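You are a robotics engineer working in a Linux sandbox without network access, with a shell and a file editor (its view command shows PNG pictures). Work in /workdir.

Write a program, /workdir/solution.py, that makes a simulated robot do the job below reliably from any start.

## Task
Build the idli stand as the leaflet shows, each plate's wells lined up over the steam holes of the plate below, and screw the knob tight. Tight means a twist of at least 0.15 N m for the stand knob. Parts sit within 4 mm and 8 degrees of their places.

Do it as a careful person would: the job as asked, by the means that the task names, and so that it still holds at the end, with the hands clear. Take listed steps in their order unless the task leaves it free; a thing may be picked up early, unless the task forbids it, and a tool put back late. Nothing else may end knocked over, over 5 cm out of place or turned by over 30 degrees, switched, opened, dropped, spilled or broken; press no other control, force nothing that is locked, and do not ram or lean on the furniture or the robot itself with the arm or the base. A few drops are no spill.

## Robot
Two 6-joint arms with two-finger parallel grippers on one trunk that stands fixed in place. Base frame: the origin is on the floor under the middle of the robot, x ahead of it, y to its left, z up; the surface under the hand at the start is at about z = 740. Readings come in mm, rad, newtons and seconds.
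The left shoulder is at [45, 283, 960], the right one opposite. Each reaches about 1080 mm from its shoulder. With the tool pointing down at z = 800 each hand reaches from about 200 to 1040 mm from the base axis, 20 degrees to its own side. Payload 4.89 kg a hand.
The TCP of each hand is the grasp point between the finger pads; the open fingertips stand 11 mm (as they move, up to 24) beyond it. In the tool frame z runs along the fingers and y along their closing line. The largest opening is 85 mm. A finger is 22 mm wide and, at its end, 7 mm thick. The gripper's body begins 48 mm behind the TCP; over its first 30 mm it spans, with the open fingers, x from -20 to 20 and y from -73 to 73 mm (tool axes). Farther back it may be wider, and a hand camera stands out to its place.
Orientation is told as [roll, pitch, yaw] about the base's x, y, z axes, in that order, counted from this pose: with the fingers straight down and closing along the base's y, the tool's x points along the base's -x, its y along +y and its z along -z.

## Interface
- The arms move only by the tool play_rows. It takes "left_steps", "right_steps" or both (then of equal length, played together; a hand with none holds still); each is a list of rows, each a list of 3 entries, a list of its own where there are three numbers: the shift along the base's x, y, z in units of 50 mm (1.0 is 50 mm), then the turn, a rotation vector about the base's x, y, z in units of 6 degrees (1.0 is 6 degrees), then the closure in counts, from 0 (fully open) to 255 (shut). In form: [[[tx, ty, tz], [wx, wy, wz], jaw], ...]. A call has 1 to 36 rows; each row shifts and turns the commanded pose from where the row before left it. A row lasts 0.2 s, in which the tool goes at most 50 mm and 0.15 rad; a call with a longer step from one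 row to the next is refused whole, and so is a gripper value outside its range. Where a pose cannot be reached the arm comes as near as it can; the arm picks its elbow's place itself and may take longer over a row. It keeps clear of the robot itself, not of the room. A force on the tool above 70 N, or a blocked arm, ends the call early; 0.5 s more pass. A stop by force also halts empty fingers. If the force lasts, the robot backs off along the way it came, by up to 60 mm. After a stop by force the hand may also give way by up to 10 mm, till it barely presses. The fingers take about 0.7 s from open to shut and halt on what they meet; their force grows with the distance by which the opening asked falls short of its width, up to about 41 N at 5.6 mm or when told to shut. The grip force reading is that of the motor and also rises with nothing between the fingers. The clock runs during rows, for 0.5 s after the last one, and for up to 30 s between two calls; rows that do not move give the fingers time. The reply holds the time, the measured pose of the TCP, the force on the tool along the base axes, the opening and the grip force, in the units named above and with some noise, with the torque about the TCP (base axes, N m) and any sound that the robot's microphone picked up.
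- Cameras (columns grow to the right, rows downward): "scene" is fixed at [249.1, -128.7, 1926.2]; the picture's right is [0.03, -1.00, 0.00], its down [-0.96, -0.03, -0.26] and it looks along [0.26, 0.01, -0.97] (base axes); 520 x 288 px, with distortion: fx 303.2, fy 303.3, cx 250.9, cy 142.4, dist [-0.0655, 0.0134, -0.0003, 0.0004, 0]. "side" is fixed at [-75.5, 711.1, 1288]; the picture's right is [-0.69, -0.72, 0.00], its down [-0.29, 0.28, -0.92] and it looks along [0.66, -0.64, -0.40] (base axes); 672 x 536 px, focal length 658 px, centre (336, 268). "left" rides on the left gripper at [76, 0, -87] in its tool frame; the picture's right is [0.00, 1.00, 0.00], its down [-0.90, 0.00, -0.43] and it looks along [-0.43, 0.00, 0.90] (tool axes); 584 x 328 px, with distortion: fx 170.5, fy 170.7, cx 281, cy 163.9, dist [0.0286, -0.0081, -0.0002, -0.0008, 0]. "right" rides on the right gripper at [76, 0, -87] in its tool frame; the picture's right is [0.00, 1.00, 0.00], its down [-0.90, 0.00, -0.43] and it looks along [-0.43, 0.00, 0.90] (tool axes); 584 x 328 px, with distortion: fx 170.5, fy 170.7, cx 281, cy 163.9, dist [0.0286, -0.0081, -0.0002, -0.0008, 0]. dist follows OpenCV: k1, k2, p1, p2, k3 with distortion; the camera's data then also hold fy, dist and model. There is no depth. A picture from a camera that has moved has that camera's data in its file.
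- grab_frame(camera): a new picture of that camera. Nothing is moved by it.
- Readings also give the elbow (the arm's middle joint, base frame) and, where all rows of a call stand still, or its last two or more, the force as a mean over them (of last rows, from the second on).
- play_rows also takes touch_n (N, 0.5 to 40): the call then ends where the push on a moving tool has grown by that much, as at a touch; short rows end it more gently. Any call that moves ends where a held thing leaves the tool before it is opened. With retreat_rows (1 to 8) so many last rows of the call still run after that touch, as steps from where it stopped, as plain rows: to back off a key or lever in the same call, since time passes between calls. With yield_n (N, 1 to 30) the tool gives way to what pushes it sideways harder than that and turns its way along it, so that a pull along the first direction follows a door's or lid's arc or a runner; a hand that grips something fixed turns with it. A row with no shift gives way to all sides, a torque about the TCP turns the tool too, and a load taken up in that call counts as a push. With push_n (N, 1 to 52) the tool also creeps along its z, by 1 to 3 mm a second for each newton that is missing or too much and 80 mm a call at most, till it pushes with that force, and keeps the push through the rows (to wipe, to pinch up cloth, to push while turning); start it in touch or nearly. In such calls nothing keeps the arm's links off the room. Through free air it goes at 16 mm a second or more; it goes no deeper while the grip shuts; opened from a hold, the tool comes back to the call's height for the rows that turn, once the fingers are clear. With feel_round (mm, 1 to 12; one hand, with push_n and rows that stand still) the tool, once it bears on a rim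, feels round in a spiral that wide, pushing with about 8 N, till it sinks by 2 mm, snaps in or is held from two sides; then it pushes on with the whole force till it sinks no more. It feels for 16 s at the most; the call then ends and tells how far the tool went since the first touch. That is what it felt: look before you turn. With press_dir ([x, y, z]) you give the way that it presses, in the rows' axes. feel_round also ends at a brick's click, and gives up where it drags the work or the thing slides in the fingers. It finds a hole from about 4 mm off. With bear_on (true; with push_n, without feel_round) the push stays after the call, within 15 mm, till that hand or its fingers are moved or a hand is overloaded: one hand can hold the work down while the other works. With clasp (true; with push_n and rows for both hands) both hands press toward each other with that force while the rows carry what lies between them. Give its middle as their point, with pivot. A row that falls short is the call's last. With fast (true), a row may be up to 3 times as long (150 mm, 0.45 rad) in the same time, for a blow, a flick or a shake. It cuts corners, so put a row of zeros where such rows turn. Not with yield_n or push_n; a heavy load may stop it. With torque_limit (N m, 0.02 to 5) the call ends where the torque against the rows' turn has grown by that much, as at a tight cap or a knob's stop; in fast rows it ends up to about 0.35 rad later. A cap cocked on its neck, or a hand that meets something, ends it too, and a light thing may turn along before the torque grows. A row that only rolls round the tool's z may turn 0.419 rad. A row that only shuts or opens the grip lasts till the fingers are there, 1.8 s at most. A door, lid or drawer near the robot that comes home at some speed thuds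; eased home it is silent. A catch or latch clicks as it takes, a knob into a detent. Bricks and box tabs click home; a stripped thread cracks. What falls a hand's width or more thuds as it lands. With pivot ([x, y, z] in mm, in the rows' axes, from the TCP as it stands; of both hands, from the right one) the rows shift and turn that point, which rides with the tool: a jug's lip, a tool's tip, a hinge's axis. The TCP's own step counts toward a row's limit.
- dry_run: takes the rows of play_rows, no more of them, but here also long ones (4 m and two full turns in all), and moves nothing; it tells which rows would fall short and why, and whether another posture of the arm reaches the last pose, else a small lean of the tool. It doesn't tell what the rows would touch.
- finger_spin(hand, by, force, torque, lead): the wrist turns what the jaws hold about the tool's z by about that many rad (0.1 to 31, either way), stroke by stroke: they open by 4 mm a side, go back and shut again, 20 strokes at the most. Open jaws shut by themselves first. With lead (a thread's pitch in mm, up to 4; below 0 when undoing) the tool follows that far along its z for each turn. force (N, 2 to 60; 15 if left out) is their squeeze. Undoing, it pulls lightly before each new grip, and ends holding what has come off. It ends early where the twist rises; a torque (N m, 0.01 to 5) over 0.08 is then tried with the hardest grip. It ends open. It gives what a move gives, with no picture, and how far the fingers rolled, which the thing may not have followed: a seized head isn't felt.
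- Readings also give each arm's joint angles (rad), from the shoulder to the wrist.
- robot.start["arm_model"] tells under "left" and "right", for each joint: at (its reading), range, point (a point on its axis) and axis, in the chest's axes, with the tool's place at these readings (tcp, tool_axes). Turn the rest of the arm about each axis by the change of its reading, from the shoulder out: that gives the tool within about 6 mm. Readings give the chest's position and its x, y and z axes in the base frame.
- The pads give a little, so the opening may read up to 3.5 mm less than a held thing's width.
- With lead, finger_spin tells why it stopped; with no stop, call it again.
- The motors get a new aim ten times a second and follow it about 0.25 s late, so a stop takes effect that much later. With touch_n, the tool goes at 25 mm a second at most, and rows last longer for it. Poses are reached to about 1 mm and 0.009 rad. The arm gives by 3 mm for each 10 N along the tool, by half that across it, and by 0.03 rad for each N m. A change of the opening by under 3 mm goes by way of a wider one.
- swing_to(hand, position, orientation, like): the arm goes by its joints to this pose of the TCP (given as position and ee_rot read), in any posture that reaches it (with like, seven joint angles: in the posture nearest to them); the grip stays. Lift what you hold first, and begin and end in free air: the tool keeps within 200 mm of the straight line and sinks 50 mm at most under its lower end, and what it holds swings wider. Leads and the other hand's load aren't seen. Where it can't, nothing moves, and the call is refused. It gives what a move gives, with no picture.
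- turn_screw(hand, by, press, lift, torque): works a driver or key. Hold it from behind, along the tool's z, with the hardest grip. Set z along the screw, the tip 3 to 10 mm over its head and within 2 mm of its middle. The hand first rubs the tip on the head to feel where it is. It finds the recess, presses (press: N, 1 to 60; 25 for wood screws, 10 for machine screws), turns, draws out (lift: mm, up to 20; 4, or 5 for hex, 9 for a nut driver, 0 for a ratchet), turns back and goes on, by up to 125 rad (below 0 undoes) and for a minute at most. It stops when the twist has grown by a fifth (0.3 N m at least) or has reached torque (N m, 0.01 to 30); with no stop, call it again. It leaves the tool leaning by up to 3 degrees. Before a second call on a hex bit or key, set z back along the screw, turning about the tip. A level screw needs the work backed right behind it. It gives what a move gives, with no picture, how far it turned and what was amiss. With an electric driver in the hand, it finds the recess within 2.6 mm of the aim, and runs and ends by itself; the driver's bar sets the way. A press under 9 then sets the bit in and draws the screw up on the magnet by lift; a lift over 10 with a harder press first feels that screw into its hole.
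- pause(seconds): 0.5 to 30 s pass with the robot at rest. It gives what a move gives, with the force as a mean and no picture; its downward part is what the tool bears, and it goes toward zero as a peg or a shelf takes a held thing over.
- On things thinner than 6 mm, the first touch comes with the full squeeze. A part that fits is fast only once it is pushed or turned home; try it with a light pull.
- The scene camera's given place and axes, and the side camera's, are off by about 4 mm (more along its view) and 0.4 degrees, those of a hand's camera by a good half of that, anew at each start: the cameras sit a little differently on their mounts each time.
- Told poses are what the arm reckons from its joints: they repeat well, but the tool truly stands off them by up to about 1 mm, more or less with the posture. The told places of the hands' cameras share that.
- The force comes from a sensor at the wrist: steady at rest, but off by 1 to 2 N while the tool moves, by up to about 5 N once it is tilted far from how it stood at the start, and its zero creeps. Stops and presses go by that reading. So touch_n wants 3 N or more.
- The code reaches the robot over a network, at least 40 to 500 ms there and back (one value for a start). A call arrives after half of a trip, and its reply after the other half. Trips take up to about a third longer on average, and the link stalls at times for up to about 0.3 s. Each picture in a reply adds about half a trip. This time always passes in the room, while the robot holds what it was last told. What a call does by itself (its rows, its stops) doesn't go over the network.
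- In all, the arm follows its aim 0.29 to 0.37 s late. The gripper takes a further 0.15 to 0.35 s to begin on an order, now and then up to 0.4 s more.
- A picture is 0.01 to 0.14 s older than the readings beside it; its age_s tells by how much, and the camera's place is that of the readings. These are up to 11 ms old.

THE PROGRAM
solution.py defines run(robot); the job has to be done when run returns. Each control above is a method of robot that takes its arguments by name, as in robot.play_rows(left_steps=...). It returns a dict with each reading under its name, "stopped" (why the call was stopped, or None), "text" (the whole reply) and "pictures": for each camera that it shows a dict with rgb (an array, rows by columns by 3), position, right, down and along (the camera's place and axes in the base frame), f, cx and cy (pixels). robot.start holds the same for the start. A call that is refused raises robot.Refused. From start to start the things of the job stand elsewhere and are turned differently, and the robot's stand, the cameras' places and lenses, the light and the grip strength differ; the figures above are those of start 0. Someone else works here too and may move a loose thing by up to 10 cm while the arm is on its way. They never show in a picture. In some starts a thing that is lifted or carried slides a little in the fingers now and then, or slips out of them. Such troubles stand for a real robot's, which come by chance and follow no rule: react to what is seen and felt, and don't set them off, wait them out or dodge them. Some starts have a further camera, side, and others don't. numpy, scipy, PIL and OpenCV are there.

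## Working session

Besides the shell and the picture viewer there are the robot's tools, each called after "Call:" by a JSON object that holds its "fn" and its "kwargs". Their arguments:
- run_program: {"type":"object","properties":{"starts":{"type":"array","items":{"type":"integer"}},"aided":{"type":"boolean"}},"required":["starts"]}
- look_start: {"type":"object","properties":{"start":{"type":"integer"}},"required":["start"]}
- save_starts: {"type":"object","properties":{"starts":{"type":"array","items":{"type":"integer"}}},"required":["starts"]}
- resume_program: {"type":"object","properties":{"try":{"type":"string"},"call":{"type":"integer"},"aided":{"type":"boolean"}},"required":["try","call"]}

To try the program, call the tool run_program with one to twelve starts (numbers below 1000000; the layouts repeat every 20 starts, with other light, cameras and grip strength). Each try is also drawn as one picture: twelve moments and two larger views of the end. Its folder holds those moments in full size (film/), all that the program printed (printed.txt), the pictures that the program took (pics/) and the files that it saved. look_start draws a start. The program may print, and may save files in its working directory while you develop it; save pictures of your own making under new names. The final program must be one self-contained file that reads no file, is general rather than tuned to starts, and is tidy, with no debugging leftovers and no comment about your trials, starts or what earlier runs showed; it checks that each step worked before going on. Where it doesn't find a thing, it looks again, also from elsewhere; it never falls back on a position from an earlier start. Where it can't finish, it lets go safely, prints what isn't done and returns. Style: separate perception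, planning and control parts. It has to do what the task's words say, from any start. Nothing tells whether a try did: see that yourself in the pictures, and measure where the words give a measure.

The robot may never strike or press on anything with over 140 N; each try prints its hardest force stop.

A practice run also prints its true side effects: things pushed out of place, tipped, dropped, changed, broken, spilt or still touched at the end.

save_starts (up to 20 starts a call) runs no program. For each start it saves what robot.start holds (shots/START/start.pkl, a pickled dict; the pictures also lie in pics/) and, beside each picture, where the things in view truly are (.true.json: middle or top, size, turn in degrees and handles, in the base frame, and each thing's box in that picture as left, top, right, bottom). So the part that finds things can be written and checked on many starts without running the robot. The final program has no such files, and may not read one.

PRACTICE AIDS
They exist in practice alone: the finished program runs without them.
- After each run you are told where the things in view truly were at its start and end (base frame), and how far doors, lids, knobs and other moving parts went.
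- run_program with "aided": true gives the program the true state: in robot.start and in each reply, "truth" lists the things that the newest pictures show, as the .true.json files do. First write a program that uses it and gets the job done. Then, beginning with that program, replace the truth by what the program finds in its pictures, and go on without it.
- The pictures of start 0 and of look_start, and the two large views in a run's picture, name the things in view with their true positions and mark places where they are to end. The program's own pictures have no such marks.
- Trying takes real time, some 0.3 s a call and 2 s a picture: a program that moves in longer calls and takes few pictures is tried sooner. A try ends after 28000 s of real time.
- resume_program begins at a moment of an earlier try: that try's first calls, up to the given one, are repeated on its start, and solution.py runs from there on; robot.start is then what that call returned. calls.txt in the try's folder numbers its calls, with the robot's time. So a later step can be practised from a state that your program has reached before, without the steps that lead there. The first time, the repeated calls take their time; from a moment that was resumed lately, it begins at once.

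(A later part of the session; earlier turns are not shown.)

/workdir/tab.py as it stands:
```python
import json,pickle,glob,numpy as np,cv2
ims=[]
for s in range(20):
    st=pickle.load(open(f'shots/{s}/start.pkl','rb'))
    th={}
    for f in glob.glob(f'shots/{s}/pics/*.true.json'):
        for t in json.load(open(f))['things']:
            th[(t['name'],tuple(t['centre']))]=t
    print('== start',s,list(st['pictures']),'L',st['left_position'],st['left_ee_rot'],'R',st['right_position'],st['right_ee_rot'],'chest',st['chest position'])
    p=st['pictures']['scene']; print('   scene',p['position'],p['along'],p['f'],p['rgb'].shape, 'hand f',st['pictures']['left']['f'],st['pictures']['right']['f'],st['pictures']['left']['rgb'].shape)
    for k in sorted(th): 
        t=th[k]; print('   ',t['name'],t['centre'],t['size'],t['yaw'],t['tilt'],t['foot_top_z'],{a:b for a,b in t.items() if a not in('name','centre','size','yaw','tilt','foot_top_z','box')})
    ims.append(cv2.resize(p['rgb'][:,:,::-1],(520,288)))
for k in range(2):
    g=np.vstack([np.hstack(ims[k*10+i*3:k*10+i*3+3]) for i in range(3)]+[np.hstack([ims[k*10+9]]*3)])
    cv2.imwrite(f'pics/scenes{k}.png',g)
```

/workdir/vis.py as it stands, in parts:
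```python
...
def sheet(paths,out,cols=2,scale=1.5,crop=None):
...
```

```bash
cd /workdir; python3 tab.py | cut -c1-260; ls runs; ls shots/0 shots/0/pics; cat shots/0/pics/*right*.json | head -c 2500
```

```text
== start 0 ['scene', 'right', 'left', 'side'] L [507.4, 237.9, 1086.1] [0.0, 0.0, 0.0] R [616.7, -264.9, 1083.0] [0.0, -0.002, 0.002] chest [0.0, -0.1, 960.1]
   scene [ 249.1 -128.7 1926.2] [ 0.261   0.0087 -0.9653] 303.2 (288, 520, 3) hand f 170.5 170.5 (328, 584, 3)
    four-well plate [653.0, -282.0, 754.0] [184.0, 184.0, 28.0] -76.0 0 [740.0, 768.0] {}
    four-well plate [688.0, 98.0, 754.0] [184.0, 184.0, 28.0] -128.0 0 [740.0, 768.0] {}
    four-well plate [769.0, 370.0, 754.0] [184.0, 184.0, 28.0] 170.0 0 [740.0, 768.0] {}
    idli stand foot [421.0, -176.0, 811.0] [156.0, 156.0, 142.0] -25.0 0 [740.0, 882.0] {}
    leaflet [905.0, -409.0, 873.0] [420.0, 193.0, 265.0] -89.0 0 [740.0, 1005.0] {}
    spacer [452.0, -372.0, 750.0] [18.0, 17.0, 20.0] -176.0 0 [740.0, 760.0] {}
    spacer [466.0, -582.0, 750.0] [18.0, 17.0, 20.0] 72.0 0 [740.0, 760.0] {}
    spacer [627.0, -498.0, 750.0] [18.0, 17.0, 20.0] 119.0 0 [740.0, 760.0] {}
    stand knob [819.0, -76.0, 753.0] [31.0, 31.0, 27.0] -137.0 0 [740.0, 767.0] {}
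== start 1 ['scene', 'right', 'left', 'side'] L [654.0, 414.3, 1051.3] [0.0, 0.002, 0.0] R [558.8, -47.5, 1006.6] [0.0, 0.0, 0.0] chest [-0.2, -0.1, 959.9]
   scene [ 313.4 -169.5 2185. ] [ 0.3163  0.1402 -0.9382] 377.5 (288, 520, 3) hand f 170.5 170.5 (328, 584, 3)
    four-well plate [678.0, -204.0, 754.0] [184.0, 184.0, 28.0] -88.0 0 [740.0, 768.0] {}
    four-well plate [871.0, 115.0, 754.0] [184.0, 184.0, 28.0] -63.0 0 [740.0, 768.0] {}
    four-well plate [964.0, 431.0, 754.0] [184.0, 184.0, 28.0] -104.0 0 [740.0, 768.0] {}
    idli stand foot [610.0, 304.0, 811.0] [156.0, 156.0, 142.0] -152.0 0 [740.0, 882.0] {}
    spacer [601.0, -341.0, 750.0] [18.0, 17.0, 20.0] -134.0 0 [740.0, 760.0] {}
    spacer [651.0, -446.0, 750.0] [18.0, 17.0, 20.0] -132.0 0 [740.0, 760.0] {}
    spacer [780.0, -378.0, 750.0] [18.0, 17.0, 20.0] -97.0 0 [740.0, 760.0] {}
    stand knob [836.0, -147.0, 753.0] [31.0, 31.0, 27.0] -70.0 0 [740.0, 767.0] {}
== start 2 ['scene', 'right', 'left', 'side'] L [651.1, 311.9, 996.2] [0.0, 0.0, 0.0] R [536.2, -162.0, 1021.6] [0.0, 0.0, 0.0] chest [-0.1, 0.2, 959.9]
   scene [ 392.5  244.2 1886.1] [ 0.3541 -0.2003 -0.9135] 377.5 (288, 520, 3) hand f 170.5 170.5 (328, 584, 3)
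    four-well plate [624.0, -236.0, 754.0] [184.0, 184.0, 28.0] -165.0 0 [740.0, 768.0] {}
    four-well plate [794.0, 189.0, 754.0] [184.0, 184.0, 28.0] -91.0 0 [740.0, 768.0] {}
    four-well plate [839.0, 463.0, 754.0] [184.0, 184.0, 28.0] -164.0 0 [740.0, 768.0] {}
    idli stand foot [753.0, -10.0, 811.0] [156.0, 156.0, 142.0] -81.0 0 [740.0, 882.0] {}
    spacer [604.0, -378.0, 750.0] [18.0, 17.0, 20.0] -179.0 0 [740.0, 760.0] {}
    spacer [792.0, -462.0, 750.0] [18.0, 17.0, 20.0] -145.0 0 [740.0, 760.0] {}
    spacer [842.0, -226.0, 750.0] [18.0, 17.0, 20.0] 160.0 0 [740.0, 760.0] {}
    stand knob [782.0, -378.0, 753.0] [31.0, 31.0, 27.0] 28.0 0 [740.0, 767.0] {}
== start 3 ['scene', 'right', 'left', 'side'] L [705.8, 279.8, 1022.1] [0.0, 0.0, 0.0] R [638.9, -265.2, 1075.7] [0.0, 0.0, 0.0] chest [0.1, 0.0, 960.1]
   scene [  84.  -821.9 1491.2] [ 0.5244  0.6226 -0.5809] 377.5 (288, 520, 3) hand f 170.5 170.5 (328, 584, 3)
    four-well plate [634.0, -283.0, 754.0] [184.0, 184.0, 28.0] -37.0 0 [740.0, 768.0] {}
    four-well plate [684.0, 388.0, 754.0] [184.0, 184.0, 28.0] 172.0 0 [740.0, 768.0] {}
    four-well plate [803.0, 110.0, 754.0] [184.0, 184.0, 28.0] -5.0 0 [740.0, 768.0] {}
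    idli stand foot [467.0, -17.0, 811.0] [156.0, 156.0, 142.0] 173.0 0 [740.0, 882.0] {}
    leaflet [964.0, -421.0, 873.0] [420.0, 193.0, 265.0] -90.0 0 [740.0, 1005.0] {}
    spacer [467.0, -209.0, 750.0] [18.0, 17.0, 20.0] 132.0 0 [740.0, 760.0] {}
    spacer [678.0, -492.0, 750.0] [18.0, 17.0, 20.0] 9.0 0 [740.0, 760.0] {}
    spacer [794.0, -495.0, 750.0] [18.0, 17.0, 20.0] 37.0 0 [740.0, 760.0] {}
    stand knob [823.0, -362.0, 753.0] [31.0, 31.0, 27.0] 122.0 0 [740.0, 767.0] {}
== start 4 ['scene', 'right', 'left', 'side'] L [600.2, 217.3, 1030.1] [0.0, 0.0, 0.0] R [691.4, -206.0, 1009.8] [0.0, 0.001, 0.0] chest [-0.0, 0.0, 960.0]
   scene [ 944.6  -48.2 1903.5] [-0.2297  0.0537 -0.9718] 365.0 (288, 520, 3) hand f 170.5 170.5 (328, 584, 3)
    four-well plate [685.0, -322.0, 754.0] [184.0, 184.0, 28.0] -105.0 0 [740.0, 768.0] {}
    four-well plate [709.0, 168.0, 754.0] [184.0, 184.0, 28.0] -95.0 0 [740.0, 768.0] {}
    four-well plate [817.0, 427.0, 754.0] [184.0, 184.0, 28.0] 21.0 0 [740.0, 768.0] {}
    idli stand foot [713.0, -79.0, 811.0] [156.0, 156.0, 142.0] -104.0 0 [740.0, 882.0] {}
    leaflet [999.0, -341.0, 873.0] [420.0, 193.0, 265.0] -92.0 0 [740.0, 1005.0] {}
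    spacer [514.0, -405.0, 750.0] [18.0, 17.0, 20.0] 126.0 0 [740.0, 760.0] {}
    spacer [842.0, -441.0, 750.0] [18.0, 17.0, 20.0] -80.0 0 [740.0, 760.0] {}
    spacer [864.0, -366.0, 750.0] [18.0, 17.0, 20.0] 31.0 0 [740.0, 760.0] {}
    stand knob [753.0, -486.0, 753.0] [31.0, 31.0, 27.0] 173.0 0 [740.0, 767.0] {}
== start 5 ['scene', 'right', 'left', 'side'] L [694.4, 297.7, 1038.0] [0.002, 0.002, 0.002] R [678.4, -293.9, 1036.0] [0.0, 0.0, 0.0] chest [-0.2, 0.1, 960.0]
   scene [ 355.6  -70.2 1917.9] [ 0.3001  0.0343 -0.9533] 333.6 (288, 520, 3) hand f 170.5 170.5 (328, 584, 3)
    four-well plate [571.0, 84.0, 754.0] [184.0, 184.0, 28.0] -116.0 0 [740.0, 768.0] {}
    four-well plate [681.0, -488.0, 754.0] [184.0, 184.0, 28.0] 49.0 0 [740.0, 768.0] {}
    four-well plate [859.0, 393.0, 754.0] [184.0, 184.0, 28.0] 91.0 0 [740.0, 768.0] {}
    idli stand foot [926.0, 159.0, 811.0] [156.0, 156.0, 142.0] -174.0 0 [740.0, 882.0] {}
    leaflet [1003.0, -354.0, 873.0] [420.0, 193.0, 265.0] -94.0 0 [740.0, 1005.0] {}
    spacer [494.0, -274.0, 750.0] [18.0, 17.0, 20.0] -19.0 0 [740.0, 760.0] {}
    spacer [722.0, -301.0, 750.0] [18.0, 17.0, 20.0] 131.0 0 [740.0, 760.0] {}
    spacer [850.0, -463.0, 750.0] [18.0, 17.0, 20.0] 112.0 0 [740.0, 760.0] {}
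    stand knob [800.0, -25.0, 753.0] [31.0, 31.0, 27.0] 154.0 0 [740.0, 767.0] {}
== start 6 ['scene', 'right', 'left', 'side'] L [698.3, 247.3, 1019.6] [0.0, 0.0, 0.0] R [633.4, -331.7, 1070.7] [0.0, 0.0, 0.0] chest [0.1, 0.2, 960.0]
   scene [ 533.  -899.4 1506.4] [ 0.2325  0.6673 -0.7076] 285.7 (288, 520, 3) hand f 170.5 170.5 (328, 584, 3)
    four-well plate [638.0, 59.0, 754.0] [184.0, 184.0, 28.0] -68.0 0 [740.0, 768.0] {}
    four-well plate [771.0, -397.0, 754.0] [184.0, 184.0, 28.0] -167.0 0 [740.0, 768.0] {}
    four-well plate [982.0, 75.0, 754.0] [184.0, 184.0, 28.0] -145.0 0 [740.0, 768.0] {}
    idli stand foot [725.0, -171.0, 811.0] [156.0, 156.0, 142.0] -88.0 0 [740.0, 882.0] {}
    spacer [498.0, -490.0, 750.0] [18.0, 17.0, 20.0] -171.0 0 [740.0, 760.0] {}
    spacer [591.0, -526.0, 750.0] [18.0, 17.0, 20.0] -28.0 0 [740.0, 760.0] {}
    spacer [815.0, -642.0, 750.0] [18.0, 17.0, 20.0] 82.0 0 [740.0, 760.0] {}
    stand knob [844.0, -202.0, 753.0] [31.0, 31.0, 27.0] -79.0 0 [740.0, 767.0] {}
== start 7 ['scene', 'right', 'left', 'side'] L [537.1, 160.4, 1085.9] [0.0, 0.0, 0.0] R [561.8, -307.7, 1052.8] [0.0, 0.0, 0.0] chest [0.1, 0.1, 959.9]
   scene [ 318.6  -26.9 1845.8] [ 0.2866 -0.032  -0.9575] 377.5 (288, 520, 3) hand f 170.5 170.5 (328, 584, 3)
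    four-well plate [632.0, 92.0, 754.0] [184.0, 184.0, 28.0] -106.0 0 [740.0, 768.0] {}
    four-well plate [638.0, -398.0, 754.0] [184.0, 184.0, 28.0] 173.0 0 [740.0, 768.0] {}
    four-well plate [847.0, 338.0, 754.0] [184.0, 184.0, 28.0] 168.0 0 [740.0, 768.0] {}
    idli stand foot [576.0, -145.0, 811.0] [156.0, 156.0, 142.0] -158.0 0 [740.0, 882.0] {}
    leaflet [949.0, -363.0, 873.0] [420.0, 193.0, 265.0] -95.0 0 [740.0, 1005.0] {}
    spacer [389.0, -209.0, 750.0] [18.0, 17.0, 20.0] -72.0 0 [740.0, 760.0] {}
    spacer [505.0, -512.0, 750.0] [18.0, 17.0, 20.0] 164.0 0 [740.0, 760.0] {}
    spacer [774.0, -388.0, 750.0] [18.0, 17.0, 20.0] 100.0 0 [740.0, 760.0] {}
    stand knob [797.0, -315.0, 753.0] [31.0, 31.0, 27.0] -151.0 0 [740.0, 767.0] {}
== start 8 ['scene', 'right', 'left', 'side'] L [660.8, 304.7, 1003.9] [0.0, 0.0, 0.0] R [522.9, -201.2, 1062.7] [0.002, -0.002, 0.0] chest [-0.0, -0.1, 960.0]
   scene [ 232.1 -776.7 1427.1] [ 0.4764  0.6161 -0.6272] 333.2 (288, 520, 3) hand f 170.5 170.5 (328, 584, 3)
    four-well plate [648.0, -305.0, 754.0] [184.0, 184.0, 28.0] -102.0 0 [740.0, 768.0] {}
    four-well plate [704.0, 158.0, 754.0] [184.0, 184.0, 28.0] 99.0 0 [740.0, 768.0] {}
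    four-well plate [808.0, 409.0, 754.0] [184.0, 184.0, 28.0] -115.0 0 [740.0, 768.0] {}
    idli stand foot [649.0, -62.0, 811.0] [156.0, 156.0, 142.0] -82.0 0 [740.0, 882.0] {}
    spacer [345.0, -301.0, 750.0] [18.0, 17.0, 20.0] 60.0 0 [740.0, 760.0] {}
    spacer [472.0, -368.0, 750.0] [18.0, 17.0, 20.0] -93.0 0 [740.0, 760.0] {}
    spacer [814.0, -391.0, 750.0] [18.0, 17.0, 20.0] -21.0 0 [740.0, 760.0] {}
    stand knob [814.0, -162.0, 753.0] [31.0, 31.0, 27.0] -81.0 0 [740.0, 767.0] {}
== start 9 ['scene', 'right', 'left', 'side'] L [562.4, 285.5, 1038.0] [0.0, 0.0, 0.0] R [525.7, -281.5, 1035.3] [0.0, 0.0, 0.0] chest [-0.1, 0.2, 959.9]
   scene [ -23.2 -787.7 1100. ] [ 0.6733  0.693  -0.2576] 377.5 (288, 520, 3) hand f 170.5 170.5 (328, 584, 3)
    four-well plate [566.0, 256.0, 754.0] [184.0, 184.0, 28.0] 123.0 0 [740.0, 768.0] {}
    four-well plate [663.0, -294.0, 754.0] [184.0, 184.0, 28.0] -49.0 0 [740.0, 768.0] {}
    four-well plate [881.0, 85.0, 754.0] [184.0, 184.0, 28.0] -116.0 0 [740.0, 768.0] {}
    idli stand foot [460.0, -39.0, 811.0] [156.0, 156.0, 142.0] -61.0 0 [740.0, 882.0] {}
    spacer [465.0, -326.0, 750.0] [18.0, 17.0, 20.0] 174.0 0 [740.0, 760.0] {}
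    spacer [471.0, -279.0, 750.0] [18.0, 17.0, 20.0] 2.0 0 [740.0, 760.0] {}
    spacer [482.0, -412.0, 750.0] [18.0, 17.0, 20.0] 0.0 0 [740.0, 760.0] {}
    stand knob [792.0, -505.0, 753.0] [31.0, 31.0, 27.0] -108.0 0 [740.0, 767.0] {}
== start 10 ['scene', 'right', 'left', 'side'] L [652.7, 376.6, 1040.6] [0.0, 0.0, 0.0] R [558.4, -50.4, 1079.2] [0.0, 0.0, 0.0] chest [-0.1, -0.1, 959.9]
   scene [ 749.1  115.4 1915.7] [-0.13   -0.0635 -0.9895] 329.7 (288, 520, 3) hand f 170.5 170.5 (328, 584, 3)
    four-well plate [565.0, 255.0, 754.0] [184.0, 184.0, 28.0] -80.0 0 [740.0, 768.0] {}
    four-well plate [567.0, -193.0, 754.0] [184.0, 184.0, 28.0] -77.0 0 [740.0, 768.0] {}
    four-well plate [724.0, 506.0, 754.0] [184.0, 184.0, 28.0] -142.0 0 [740.0, 768.0] {}
    idli stand foot [578.0, 42.0, 811.0] [156.0, 156.0, 142.0] -99.0 0 [740.0, 882.0] {}
    leaflet [850.0, -220.0, 873.0] [420.0, 193.0, 265.0] -89.0 0 [740.0, 1005.0] {}
    spacer [409.0, -63.0, 750.0] [18.0, 17.0, 20.0] -1.0 0 [740.0, 760.0] {}
    spacer [540.0, -405.0, 750.0] [18.0, 17.0, 20.0] -70.0 0 [740.0, 760.0] {}
    spacer [676.0, -399.0, 750.0] [18.0, 17.0, 20.0] 125.0 0 [740.0, 760.0] {}
    stand knob [746.0, 64.0, 753.0] [31.0, 31.0, 27.0] -158.0 0 [740.0, 767.0] {}
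== start 11 ['scene', 'right', 'left', 'side'] L [589.1, 133.8, 1078.4] [0.0, 0.0, 0.0] R [606.9, -354.9, 1080.4] [0.0, 0.0, 0.002] chest [-0.1, -0.1, 959.9]
   scene [ 182.  -110.2 1771.7] [ 3.224e-01 -2.000e-04 -9.466e-01] 315.3 (288, 520, 3) hand f 170.5 170.5 (328, 584, 3)
    four-well plate [427.0, 157.0, 754.0] [184.0, 184.0, 28.0] 95.0 0 [740.0, 768.0] {}
    four-well plate [466.0, -330.0, 754.0] [184.0, 184.0, 28.0] 8.0 0 [740.0, 768.0] {}
    four-well plate [759.0, -3.0, 754.0] [184.0, 184.0, 28.0] -13.0 0 [740.0, 768.0] {}
    idli stand foot [498.0, -68.0, 811.0] [156.0, 156.0, 142.0] -85.0 0 [740.0, 882.0] {}
    leaflet [830.0, -363.0, 873.0] [420.0, 193.0, 265.0] -90.0 0 [740.0, 1005.0] {}
    spacer [282.0, -443.0, 750.0] [18.0, 17.0, 20.0] -179.0 0 [740.0, 760.0] {}
    spacer [491.0, -460.0, 750.0] [18.0, 17.0, 20.0] 156.0 0 [740.0, 760.0] {}
    spacer [630.0, -437.0, 750.0] [18.0, 17.0, 20.0] 81.0 0 [740.0, 760.0] {}
    stand knob [699.0, -508.0, 753.0] [31.0, 31.0, 27.0] -8.0 0 [740.0, 767.0] {}
== start 12 ['scene', 'right', 'left', 'side'] L [505.9, 325.2, 1002.8] [0.0, 0.0, 0.0] R [544.3, -133.3, 1017.8] [0.0, 0.0, 0.0] chest [0.1, 0.0, 960.0]
   scene [ -41.9 -696.5 1299.6] [ 0.6575  0.5753 -0.4865] 365.3 (288, 520, 3) hand f 170.5 170.5 (328, 584, 3)
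    four-well plate [558.0, -234.0, 754.0] [184.0, 184.0, 28.0] 176.0 0 [740.0, 768.0] {}
    four-well plate [632.0, 459.0, 754.0] [184.0, 184.0, 28.0] 133.0 0 [740.0, 768.0] {}
    four-well plate [808.0, 69.0, 754.0] [184.0, 184.0, 28.0] 148.0 0 [740.0, 768.0] {}
    idli stand foot [548.0, 13.0, 811.0] [156.0, 156.0, 142.0] -75.0 0 [740.0, 882.0] {}
    spacer [338.0, -117.0, 750.0] [18.0, 17.0, 20.0] 97.0 0 [740.0, 760.0] {}
    spacer [693.0, -107.0, 750.0] [18.0, 17.0, 20.0] 63.0 0 [740.0, 760.0] {}
    spacer [724.0, -523.0, 750.0] [18.0, 17.0, 20.0] -104.0 0 [740.0, 760.0] {}
    stand knob [367.0, -328.0, 753.0] [31.0, 31.0, 27.0] 34.0 0 [740.0, 767.0] {}
== start 13 ['scene', 'right', 'left', 'side'] L [559.5, 296.9, 1055.8] [0.0, 0.0, 0.0] R [704.3, -294.4, 999.6] [0.0, 0.0, 0.0] chest [-0.2, -0.1, 960.0]
   scene [ -84.4 -728.2 1202. ] [ 0.7772  0.5191 -0.3558] 377.5 (288, 520, 3) hand f 170.5 170.5 (328, 584, 3)
    four-well plate [561.0, -327.0, 754.0] [184.0, 184.0, 28.0] -96.0 0 [740.0, 768.0] {}
    four-well plate [677.0, 162.0, 754.0] [184.0, 184.0, 28.0] -101.0 0 [740.0, 768.0] {}
    four-well plate [871.0, 397.0, 754.0] [184.0, 184.0, 28.0] 78.0 0 [740.0, 768.0] {}
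    idli stand foot [576.0, -55.0, 811.0] [156.0, 156.0, 142.0] -180.0 0 [740.0, 882.0] {}
    leaflet [887.0, -452.0, 873.0] [420.0, 193.0, 265.0] -90.0 0 [740.0, 1005.0] {}
    spacer [592.0, -563.0, 750.0] [18.0, 17.0, 20.0] -26.0 0 [740.0, 760.0] {}
    spacer [705.0, -228.0, 750.0] [18.0, 17.0, 20.0] 160.0 0 [740.0, 760.0] {}
    spacer [756.0, -280.0, 750.0] [18.0, 17.0, 20.0] 5.0 0 [740.0, 760.0] {}
    stand knob [699.0, -486.0, 753.0] [31.0, 31.0, 27.0] -49.0 0 [740.0, 767.0] {}
== start 14 ['scene', 'right', 'left', 'side'] L [515.2, 339.5, 1021.5] [0.0, -0.002, 0.0] R [529.8, -182.9, 1060.1] [0.0, 0.0, 0.001] chest [0.1, -0.0, 960.0]
   scene [ 425.7 -710.7 1585.8] [ 0.3173  0.6287 -0.71  ] 284.8 (288, 520, 3) hand f 170.5 170.5 (328, 584, 3)
    four-well plate [624.0, -259.0, 754.0] [184.0, 184.0, 28.0] -39.0 0 [740.0, 768.0] {}
    four-well plate [730.0, 207.0, 754.0] [184.0, 184.0, 28.0] -85.0 0 [740.0, 768.0] {}
    four-well plate [834.0, 475.0, 754.0] [184.0, 184.0, 28.0] -121.0 0 [740.0, 768.0] {}
    idli stand foot [530.0, -3.0, 811.0] [156.0, 156.0, 142.0] 7.0 0 [740.0, 882.0] {}
    spacer [693.0, -433.0, 750.0] [18.0, 17.0, 20.0] 32.0 0 [740.0, 760.0] {}
    spacer [784.0, -461.0, 750.0] [18.0, 17.0, 20.0] -155.0 0 [740.0, 760.0] {}
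    spacer [797.0, -316.0, 750.0] [18.0, 17.0, 20.0] 93.0 0 [740.0, 760.0] {}
    stand knob [803.0, -267.0, 753.0] [31.0, 31.0, 27.0] -120.0 0 [740.0, 767.0] {}
== start 15 ['scene', 'right', 'left', 'side'] L [538.6, 155.0, 1021.4] [0.0, -0.002, -0.002] R [676.8, -321.0, 1024.6] [0.0, 0.0, 0.0] chest [0.0, -0.0, 960.2]
   scene [ 361.3  -29.4 1909.1] [ 0.1556 -0.0252 -0.9875] 351.6 (288, 520, 3) hand f 170.5 170.5 (328, 584, 3)
    four-well plate [437.0, -555.0, 754.0] [184.0, 184.0, 28.0] -126.0 0 [740.0, 768.0] {}
    four-well plate [494.0, 127.0, 754.0] [184.0, 184.0, 28.0] 78.0 0 [740.0, 768.0] {}
    four-well plate [794.0, 249.0, 754.0] [184.0, 184.0, 28.0] 11.0 0 [740.0, 768.0] {}
    idli stand foot [642.0, -125.0, 811.0] [156.0, 156.0, 142.0] -52.0 0 [740.0, 882.0] {}
    leaflet [901.0, -329.0, 873.0] [420.0, 193.0, 265.0] -86.0 0 [740.0, 1005.0] {}
    spacer [500.0, -248.0, 750.0] [18.0, 17.0, 20.0] -128.0 0 [740.0, 760.0] {}
    spacer [649.0, -577.0, 750.0] [18.0, 17.0, 20.0] -100.0 0 [740.0, 760.0] {}
    spacer [686.0, -343.0, 750.0] [18.0, 17.0, 20.0] 172.0 0 [740.0, 760.0] {}
    stand knob [751.0, -361.0, 753.0] [31.0, 31.0, 27.0] -179.0 0 [740.0, 767.0] {}
== start 16 ['scene', 'right', 'left', 'side'] L [566.3, 184.4, 1081.6] [0.0, 0.002, 0.002] R [675.5, -359.3, 1060.2] [-0.002, 0.0, 0.002] chest [-0.2, -0.2, 960.2]
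   scene [1028.4 -611.5 1612.8] [-0.3117  0.5026 -0.8064] 251.2 (288, 520, 3) hand f 170.5 170.5 (328, 584, 3)
    four-well plate [519.0, -361.0, 754.0] [184.0, 184.0, 28.0] 146.0 0 [740.0, 768.0] {}
    four-well plate [522.0, 225.0, 754.0] [184.0, 184.0, 28.0] 99.0 0 [740.0, 768.0] {}
    four-well plate [939.0, 243.0, 754.0] [184.0, 184.0, 28.0] -174.0 0 [740.0, 768.0] {}
    idli stand foot [701.0, -67.0, 811.0] [156.0, 156.0, 142.0] -8.0 0 [740.0, 882.0] {}
    leaflet [1008.0, -336.0, 873.0] [420.0, 193.0, 265.0] -91.0 0 [740.0, 1005.0] {}
    spacer [694.0, -383.0, 750.0] [18.0, 17.0, 20.0] -137.0 0 [740.0, 760.0] {}
    spacer [764.0, -452.0, 750.0] [18.0, 17.0, 20.0] -122.0 0 [740.0, 760.0] {}
    spacer [874.0, -162.0, 750.0] [18.0, 17.0, 20.0] -69.0 0 [740.0, 760.0] {}
    stand knob [763.0, -233.0, 753.0] [31.0, 31.0, 27.0] -158.0 0 [740.0, 767.0] {}
== start 17 ['scene', 'right', 'left', 'side'] L [544.9, 131.1, 1086.2] [0.0, 0.0, 0.0] R [489.0, -389.0, 1079.1] [-0.002, -0.002, 0.002] chest [0.1, -0.0, 960.1]
   scene [ 912.7  -90.2 1825.7] [-0.3336 -0.1426 -0.9319] 299.9 (288, 520, 3) hand f 170.5 170.5 (328, 584, 3)
    four-well plate [465.0, 148.0, 754.0] [184.0, 184.0, 28.0] -144.0 0 [740.0, 768.0] {}
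    four-well plate [489.0, -406.0, 754.0] [184.0, 184.0, 28.0] -22.0 0 [740.0, 768.0] {}
    four-well plate [781.0, 34.0, 754.0] [184.0, 184.0, 28.0] 13.0 0 [740.0, 768.0] {}
    idli stand foot [515.0, -146.0, 811.0] [156.0, 156.0, 142.0] -108.0 0 [740.0, 882.0] {}
    spacer [525.0, -604.0, 750.0] [18.0, 17.0, 20.0] 60.0 0 [740.0, 760.0] {}
    spacer [640.0, -468.0, 750.0] [18.0, 17.0, 20.0] -73.0 0 [740.0, 760.0] {}
    spacer [723.0, -264.0, 750.0] [18.0, 17.0, 20.0] -134.0 0 [740.0, 760.0] {}
    stand knob [726.0, -166.0, 753.0] [31.0, 31.0, 27.0] -13.0 0 [740.0, 767.0] {}
== start 18 ['scene', 'right', 'left', 'side'] L [666.1, 313.5, 1071.2] [0.0, 0.0, 0.0] R [654.3, -177.5, 1056.9] [-0.002, 0.0, 0.002] chest [0.0, 0.1, 960.0]
   scene [ 807.9  301.4 1870.7] [-0.1535 -0.2847 -0.9462] 260.8 (288, 520, 3) hand f 170.5 170.5 (328, 584, 3)
    four-well plate [516.0, -250.0, 754.0] [184.0, 184.0, 28.0] -95.0 0 [740.0, 768.0] {}
    four-well plate [735.0, 385.0, 754.0] [184.0, 184.0, 28.0] 27.0 0 [740.0, 768.0] {}
    four-well plate [755.0, 76.0, 754.0] [184.0, 184.0, 28.0] 168.0 0 [740.0, 768.0] {}
    idli stand foot [489.0, 60.0, 811.0] [156.0, 156.0, 142.0] 126.0 0 [740.0, 882.0] {}
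    leaflet [962.0, -278.0, 873.0] [420.0, 193.0, 265.0] -91.0 0 [740.0, 1005.0] {}
    spacer [754.0, -434.0, 750.0] [18.0, 17.0, 20.0] 156.0 0 [740.0, 760.0] {}
    spacer [757.0, -153.0, 750.0] [18.0, 17.0, 20.0] 63.0 0 [740.0, 760.0] {}
    spacer [810.0, -266.0, 750.0] [18.0, 17.0, 20.0] -82.0 0 [740.0, 760.0] {}
    stand knob [681.0, -220.0, 753.0] [31.0, 31.0, 27.0] -127.0 0 [740.0, 767.0] {}
== start 19 ['scene', 'right', 'left', 'side'] L [633.6, 456.1, 1022.7] [0.0, -0.002, 0.0] R [592.5, -192.8, 1085.3] [0.0, 0.0, 0.0] chest [0.2, 0.1, 960.0]
   scene [ 852.8   46.5 1880.5] [-0.225   0.0679 -0.972 ] 377.5 (288, 520, 3) hand f 170.5 170.5 (328, 584, 3)
    four-well plate [585.0, -164.0, 754.0] [184.0, 184.0, 28.0] -92.0 0 [740.0, 768.0] {}
    four-well plate [770.0, 484.0, 754.0] [184.0, 184.0, 28.0] -4.0 0 [740.0, 768.0] {}
    four-well plate [774.0, 246.0, 754.0] [184.0, 184.0, 28.0] 67.0 0 [740.0, 768.0] {}
    idli stand foot [627.0, 28.0, 811.0] [156.0, 156.0, 142.0] -89.0 0 [740.0, 882.0] {}
    leaflet [896.0, -134.0, 873.0] [420.0, 193.0, 265.0] -95.0 0 [740.0, 1005.0] {}
    spacer [406.0, -195.0, 750.0] [18.0, 17.0, 20.0] 143.0 0 [740.0, 760.0] {}
    spacer [637.0, -407.0, 750.0] [18.0, 17.0, 20.0] 6.0 0 [740.0, 760.0] {}
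    spacer [699.0, -410.0, 750.0] [18.0, 17.0, 20.0] 159.0 0 [740.0, 760.0] {}
    stand knob [715.0, -103.0, 753.0] [31.0, 31.0, 27.0] -8.0 0 [740.0, 767.0] {}
002_start1
003_start0
004_start0
005_start0
006_start0
007_start0
008_start0
009_start0
010_start0
011_start0
shots/0:
pics
start.pkl

shots/0/pics:
000_left.json
000_left.png
000_left.true.json
000_right.json
000_right.png
000_right.true.json
000_scene.json
000_scene.png
000_scene.true.json
000_side.json
000_side.png
000_side.true.json
{"position": [540.5, -263.1, 1170.8], "right": [-0.0025, 1.0, 0.0018], "down": [0.9028, 0.0014, 0.4301], "along": [0.4301, 0.0027, -0.9028], "f": 170.5, "cx": 281.0, "cy": 163.9, "fy": 170.7, "dist": [0.0286, -0.0081, -0.0002, -0.0008, 0], "model": "radial", "age_s": 0.04}{"time_s": 0.0, "things": [{"name": "idli stand foot", "centre": [421.0, -176.0, 811.0], "size": [156.0, 156.0, 142.0], "yaw": -25.0, "tilt": 0, "foot_top_z": [740.0, 882.0], "box": [286, -20, 369, 61]}, {"name": "spacer", "centre": [466.0, -582.0, 750.0], "size": [18.0, 17.0, 20.0], "yaw": 72.0, "tilt": 0, "foot_top_z": [740.0, 760.0], "box": [111, 33, 130, 46]}, {"name": "four-well plate", "centre": [688.0, 98.0, 754.0], "size": [184.0, 184.0, 28.0], "yaw": -128.0, "tilt": 0, "foot_top_z": [740.0, 768.0], "box": [388, 108, 468, 179]}, {"name": "spacer", "centre": [627.0, -498.0, 750.0], "size": [18.0, 17.0, 20.0], "yaw": 119.0, "tilt": 0, "foot_top_z": [740.0, 760.0], "box": [179, 118, 190, 127]}, {"name": "four-well plate", "centre": [653.0, -282.0, 754.0], "size": [184.0, 184.0, 28.0], "yaw": -76.0, "tilt": 0, "foot_top_z": [740.0, 768.0], "box": [236, 93, 312, 167]}, {"name": "spacer", "centre": [452.0, -372.0, 750.0], "size": [18.0, 17.0, 20.0], "yaw": -176.0, "tilt": 0, "foot_top_z": [740.0, 760.0], "box":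 [220, 24, 232, 39]}, {"name": "four-well plate", "centre": [769.0, 370.0, 754.0], "size": [184.0, 184.0, 28.0], "yaw": 170.0, "tilt": 0, "foot_top_z": [740.0, 768.0], "box": [480, 142, 560, 203]}, {"name": "stand knob", "centre": [819.0, -76.0, 753.0], "size": [31.0, 31.0, 27.0], "yaw": -137.0, "tilt": 0, "foot_top_z": [740.0, 767.0], "box": [341, 184, 354, 195]}, {"name": "leaflet", "centre": [905.0, -409.0, 873.0], "size": [420.0, 193.0, 265.0], "yaw": -89.0, "tilt": 0, "foot_top_z": [740.0, 1005.0], "box": [105, 184, 314, 330]}]}
```

```bash
cd /workdir; for r in 003 006 008 009 010 011; do echo $r; ls runs/${r}_start0/pics/*.png | xargs -n1 basename | tr '\n' ' '; echo; done; cat solution.py | head -60; ls runs/009_start0; head -c 1500 runs/009_start0/calls.txt
```

```text
003
000_left.png 000_right.png 000_scene.png 000_side.png 005_right.png 008_right.png 012_right.png 015_right.png 019_right.png 023_right.png 026_right.png 032_right.png 035_right.png 039_right.png 042_right.png 046_right.png 049_right.png 054_right.png 058_right.png 064_right.png 
006
000_left.png 000_right.png 000_scene.png 000_side.png 002_right.png 005_right.png 007_right.png 011_right.png 013_right.png 017_right.png 019_right.png 024_right.png 051_right.png 063_right.png 090_right.png 
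008
000_left.png 000_right.png 000_scene.png 000_side.png 003_right.png 008_right.png 012_right.png 015_right.png 024_right.png 028_right.png 033_right.png 037_right.png 039_right.png 049_right.png 053_right.png 058_right.png 062_right.png 064_right.png 075_right.png 079_right.png 083_right.png 087_right.png 089_right.png 099_right.png 103_right.png 107_right.png 
009
050_right.png 051_right.png 055_right.png 059_right.png 064_right.png 068_right.png 070_right.png 081_right.png 083_right.png 087_right.png 091_right.png 095_right.png 097_right.png 107_right.png 111_right.png 114_right.png 119_right.png 122_right.png 125_right.png 134_right.png 138_left.png 141_left.png 145_left.png 149_left.png 151_left.png 159_left.png 162_right.png 165_right.png 169_right.png 172_right.png 175_right.png 
010
177_right.png 179_right.png 182_right.png 185_right.png 188_right.png 191_right.png 
011
178_right.png 184_right.png 204_right.png 220_right.png 222_right.png 225_right.png 
import numpy as np, cv2, pickle, json
from scipy.spatial.transform import Rotation as Rot
R0=np.diag([-1.,1.,-1.])
class Arm:
    def __init__(s,robot,side):
        s.r=robot; s.side=side; s.take(robot.start); s.sync()
        s.jaw=0 if robot.start[side+'_opening']>80 else (255 if robot.start[side+'_grip_force']>5 else int(255-robot.start[side+'_opening']*3))
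    def sync(s): s.cp=s.p.copy(); s.cR=s.R
    def take(s,rep):
        s.rep=rep
        s.p=np.array(rep[s.side+'_position'],float); s.R=Rot.from_euler('xyz',rep[s.side+'_ee_rot'])
        return rep
    def go(s,p,R=None,step=40,astep=0.14,jaw=None,tail=0,**k):
        if jaw is not None: s.jaw=jaw
        if R is None: R=s.cR
        p=np.array(p,float)
        d=p-s.cp; w=(R*s.cR.inv()).as_rotvec()
        n=max(1,int(np.ceil(max(np.linalg.norm(d)/step,np.linalg.norm(w)/astep))))
        rows=[[list(map(float,d/n/50)),list(map(float,np.degrees(w)/n/6)),int(s.jaw)] for _ in range(n)]+[[[0,0,0],[0,0,0],int(s.jaw)]]*tail
        s.cp=p; s.cR=R
        return s.play(rows,**k)
    def play(s,rows,**k):
        for i in range(0,len(rows),36):
            rep=s.take(s.r.play_rows(**{s.side+'_steps':rows[i:i+36]},**k))
            if rep['stopped']: s.sync(); break
        return rep
    def still(s,n=2,jaw=None,**k):
        if jaw is not None: s.jaw=jaw
        return s.play([[[0,0,0],[0,0,0],int(s.jaw)]]*n,**k)
    def show(s,tag=''):
        r=s.rep; d=s.side
        extra={k:v for k,v in r.items() if not k.startswith(('left_','right_','chest','right joints','left joints')) and k not in('text','truth','pictures','clock','stopped')}
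        print(tag,'t',r['clock'],'p',r[d+'_position'],'e',np.round(s.p-s.cp,1),r[d+'_ee_rot'],'F',r.get(d+'_mean force',r[d+'_force']),'M',r[d+'_moment'],'o',r[d+'_opening'],'gf',r[d+'_grip_force'],'|',r['stopped'],extra or '')
    def snap(s,tag='',cam=None):
        rep=s.r.grab_frame(camera=cam or s.side); s.show('PIC '+tag); return rep
def E(r=0,p=0,y=0): return Rot.from_euler('xyz',[r,p,y],degrees=True)
def tcp_for_cam(c,R): return np.array(c)-R.apply(R0@np.array([76,0,-87.]))
def truth(rep,names=None):
    for t in rep['truth']:
        if names is None or any(n in t['name'] for n in names): print('    ',t['name'],t['centre'],t['yaw'],t['tilt'],t['foot_top_z'],{a:b for a,b in t.items() if a not in('name','centre','size','yaw','tilt','foot_top_z','box')} or '')
Z=np.array([0,0,1.])
def hd(y): return np.array([np.cos(np.radians(y)),np.sin(np.radians(y)),0])
def run(robot):
    np.set_printoptions(suppress=True,precision=1)
    a=Arm(robot,'right'); a.jaw=255
    def rep(tag):
        r=a.rep
        extra={k:v for k,v in r.items() if not k.startswith(('left_','right_','chest','left joints','right joints','stopped')) and k not in('text','truth','pictures','clock','stopped')}
        print(tag,r['clock'],a.p,r['right_joint angles'][-1],r['right_force'],r['right_moment'][2],r['right_opening'],str(r['stopped'])[:90],str(extra)[:200] if extra else '')
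    def st():
        r=robot.grab_frame(camera='right')
        print('     ',[(t['name'][-4:],t['centre'],t['yaw']) for t in r['truth'] if np.hypot(t['centre'][0]-421,t['centre'][1]+176)<30 and ('spacer' not in t['name'] and t['centre'][2]>800)])
    def turn(ang,step,**k):
        n=int(np.ceil(abs(ang)/step)); rows=[[[0,0,0],[0,0,-float(np.degrees(ang)/n/6)],a.jaw]]*n
        a.play(rows,**k); a.sync()
    a.go(a.cp-22*Z,step=1.5,touch_n=3); rep('touch')
    q=lambda:a.rep['right_joint angles'][-1]
    tot=0
    for k in range(8):
        a.still(1,jaw=125)
calls.txt
film
film.png
pics
printed.txt
solution.py
1 2.2 s play_rows
2 4.4 s play_rows
3 4.7 s grab_frame
4 7.7 s play_rows
5 9.7 s play_rows
6 11.0 s play_rows
7 11.3 s grab_frame
8 14.2 s play_rows
9 18.0 s play_rows
10 18.3 s grab_frame
11 20.2 s play_rows
12 20.5 s grab_frame
13 24.6 s play_rows
14 30.6 s play_rows
15 32.4 s play_rows
16 33.7 s play_rows
17 35.5 s play_rows
18 37.8 s play_rows
19 38.2 s grab_frame
20 41.1 s play_rows
21 43.2 s play_rows
22 43.5 s grab_frame
23 46.5 s play_rows
24 48.2 s play_rows
25 49.6 s play_rows
26 49.9 s grab_frame
27 52.8 s play_rows
28 55.7 s play_rows
29 56.1 s grab_frame
30 57.8 s play_rows
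31 58.2 s grab_frame
32 62.3 s play_rows
33 67.9 s play_rows
34 69.5 s play_rows
35 70.8 s play_rows
36 72.5 s play_rows
37 74.7 s play_rows
38 75.0 s grab_frame
39 75.5 s grab_frame
40 78.5 s play_rows
41 80.8 s play_rows
42 81.1 s grab_frame
43 84.8 s play_rows
44 86.9 s play_rows
45 87.2 s grab_frame
46 90.2 s play_rows
47 91.9 s play_rows
48 93.3 s play_rows
49 93.6 s grab_frame
50 96.5 s play_rows
51 101.6 s play_rows
52 101.9 s grab_frame
53 103.8 s play_rows
54 104.1 s grab_frame
55 107.6 s play_rows
56 125.2 s play_rows
57 126.4 s play_rows
58 128.1 s play_rows
59 129.5 s play_rows
60 131.3 s play_rows
61 132.8 s play_rows
62 133.2 s grab_frame
63 136.6 s play_rows
64 136.9 s grab_frame
65 139.2 s play_rows
66 141.4 s play_rows
67 141.7 s grab_frame
68 144.6 s play_rows
69 146.4 s play_rows
70 147.8 s play_rows
71 148.1 s grab_frame
72 151.0 s play_rows
73 154.8 s play_rows
74 155.1 s 
```

```bash
cd /workdir; python3 -c "
from vis import *
ps=[f'shots/{s}/pics/000_right.png' for s in range(0,20,2)]+[f'shots/{s}/pics/000_left.png' for s in (1,5)]
sheet(ps,'pics/a.png',3,1)
"
```

```text
(no output)
```

View /workdir/pics/a.png

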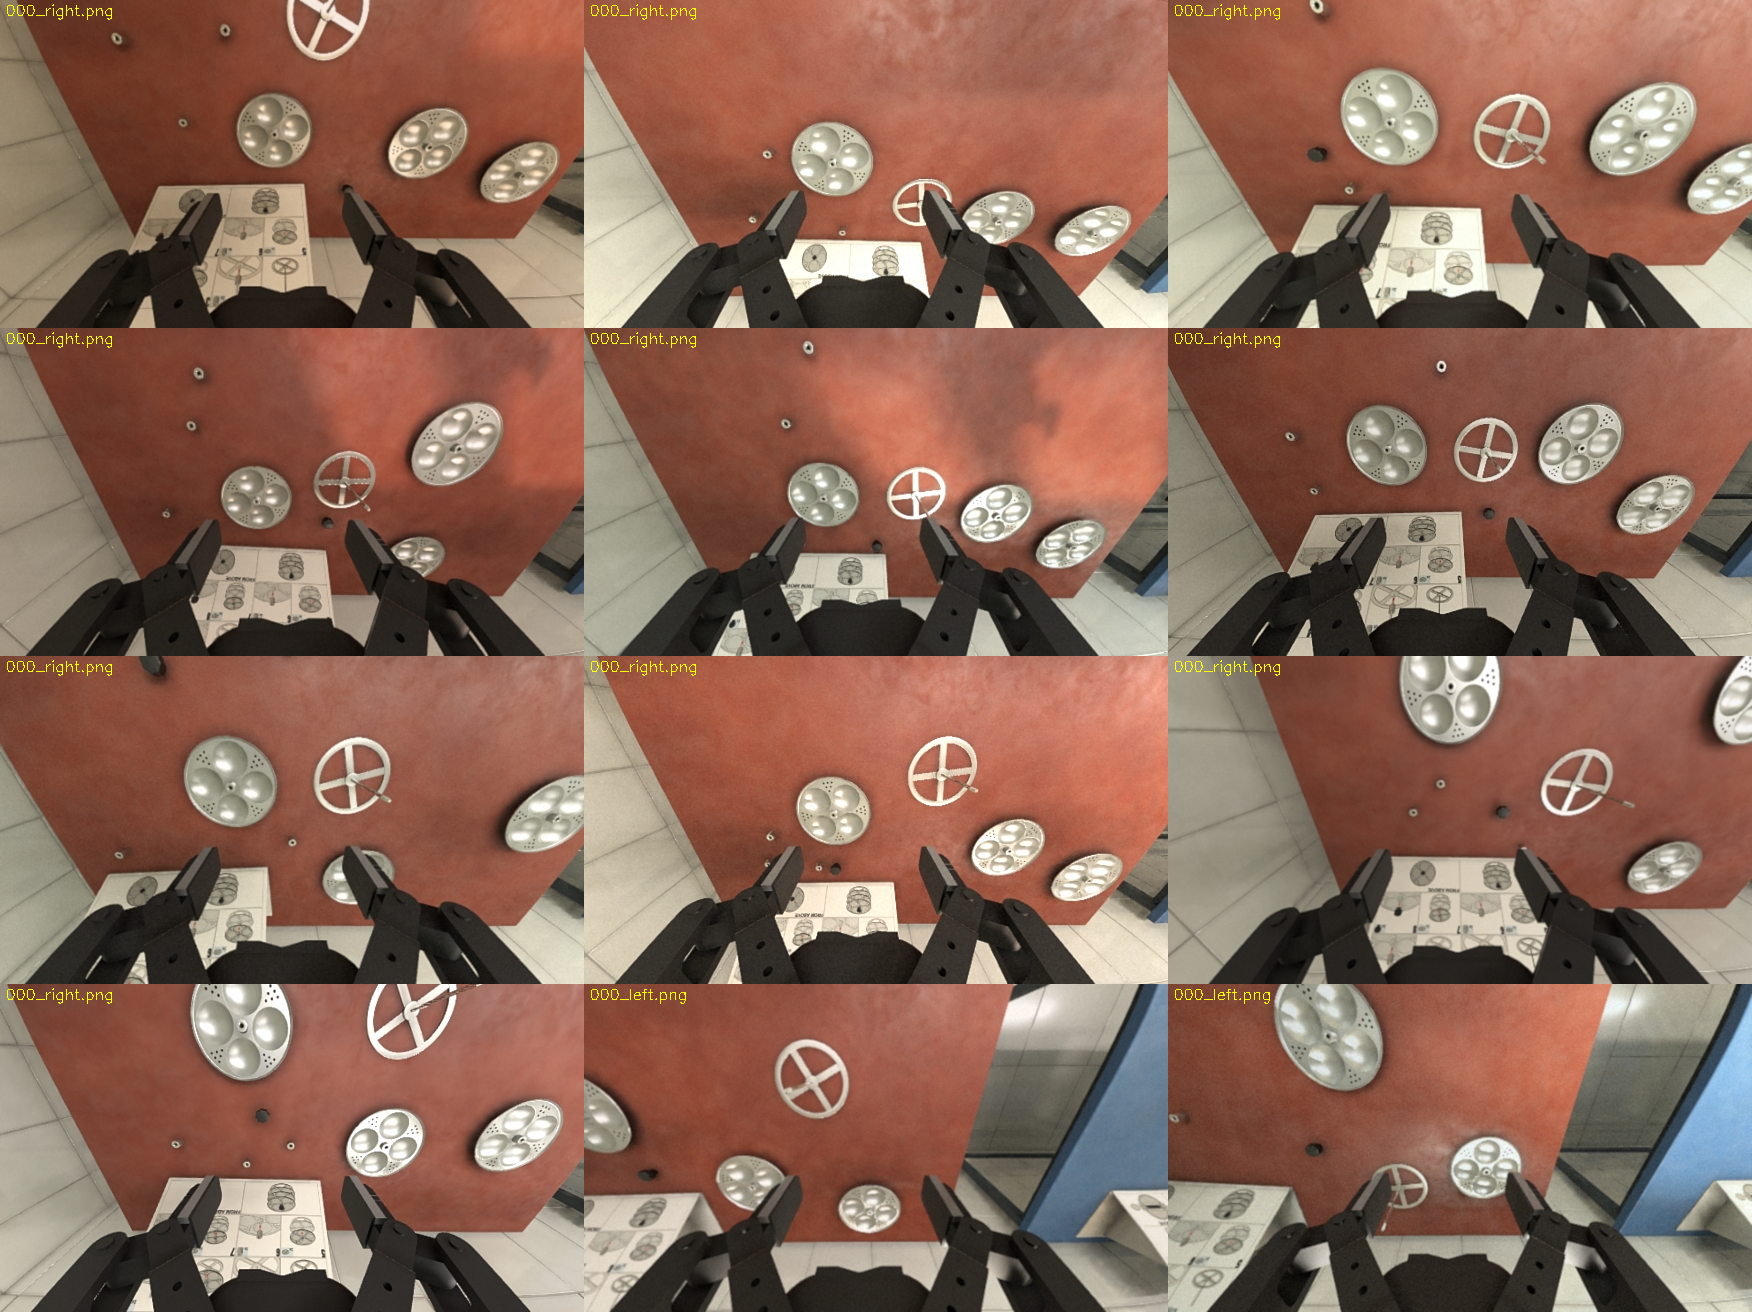

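```bash
cd /workdir; python3 -c "
from vis import *
ps=[f'runs/008_start0/pics/{i:03d}_right.png' for i in (3,8,12,15,24,28,33,37,39,49,53,58)]
sheet(ps,'pics/a.png',3,1)
ps=sorted(glob.glob('runs/009_start0/pics/*.png'))[7:]
sheet(ps[:12],'pics/b.png',3,1)
sheet(ps[12:],'pics/c.png',3,1)
"
```

```text
(no output)
```

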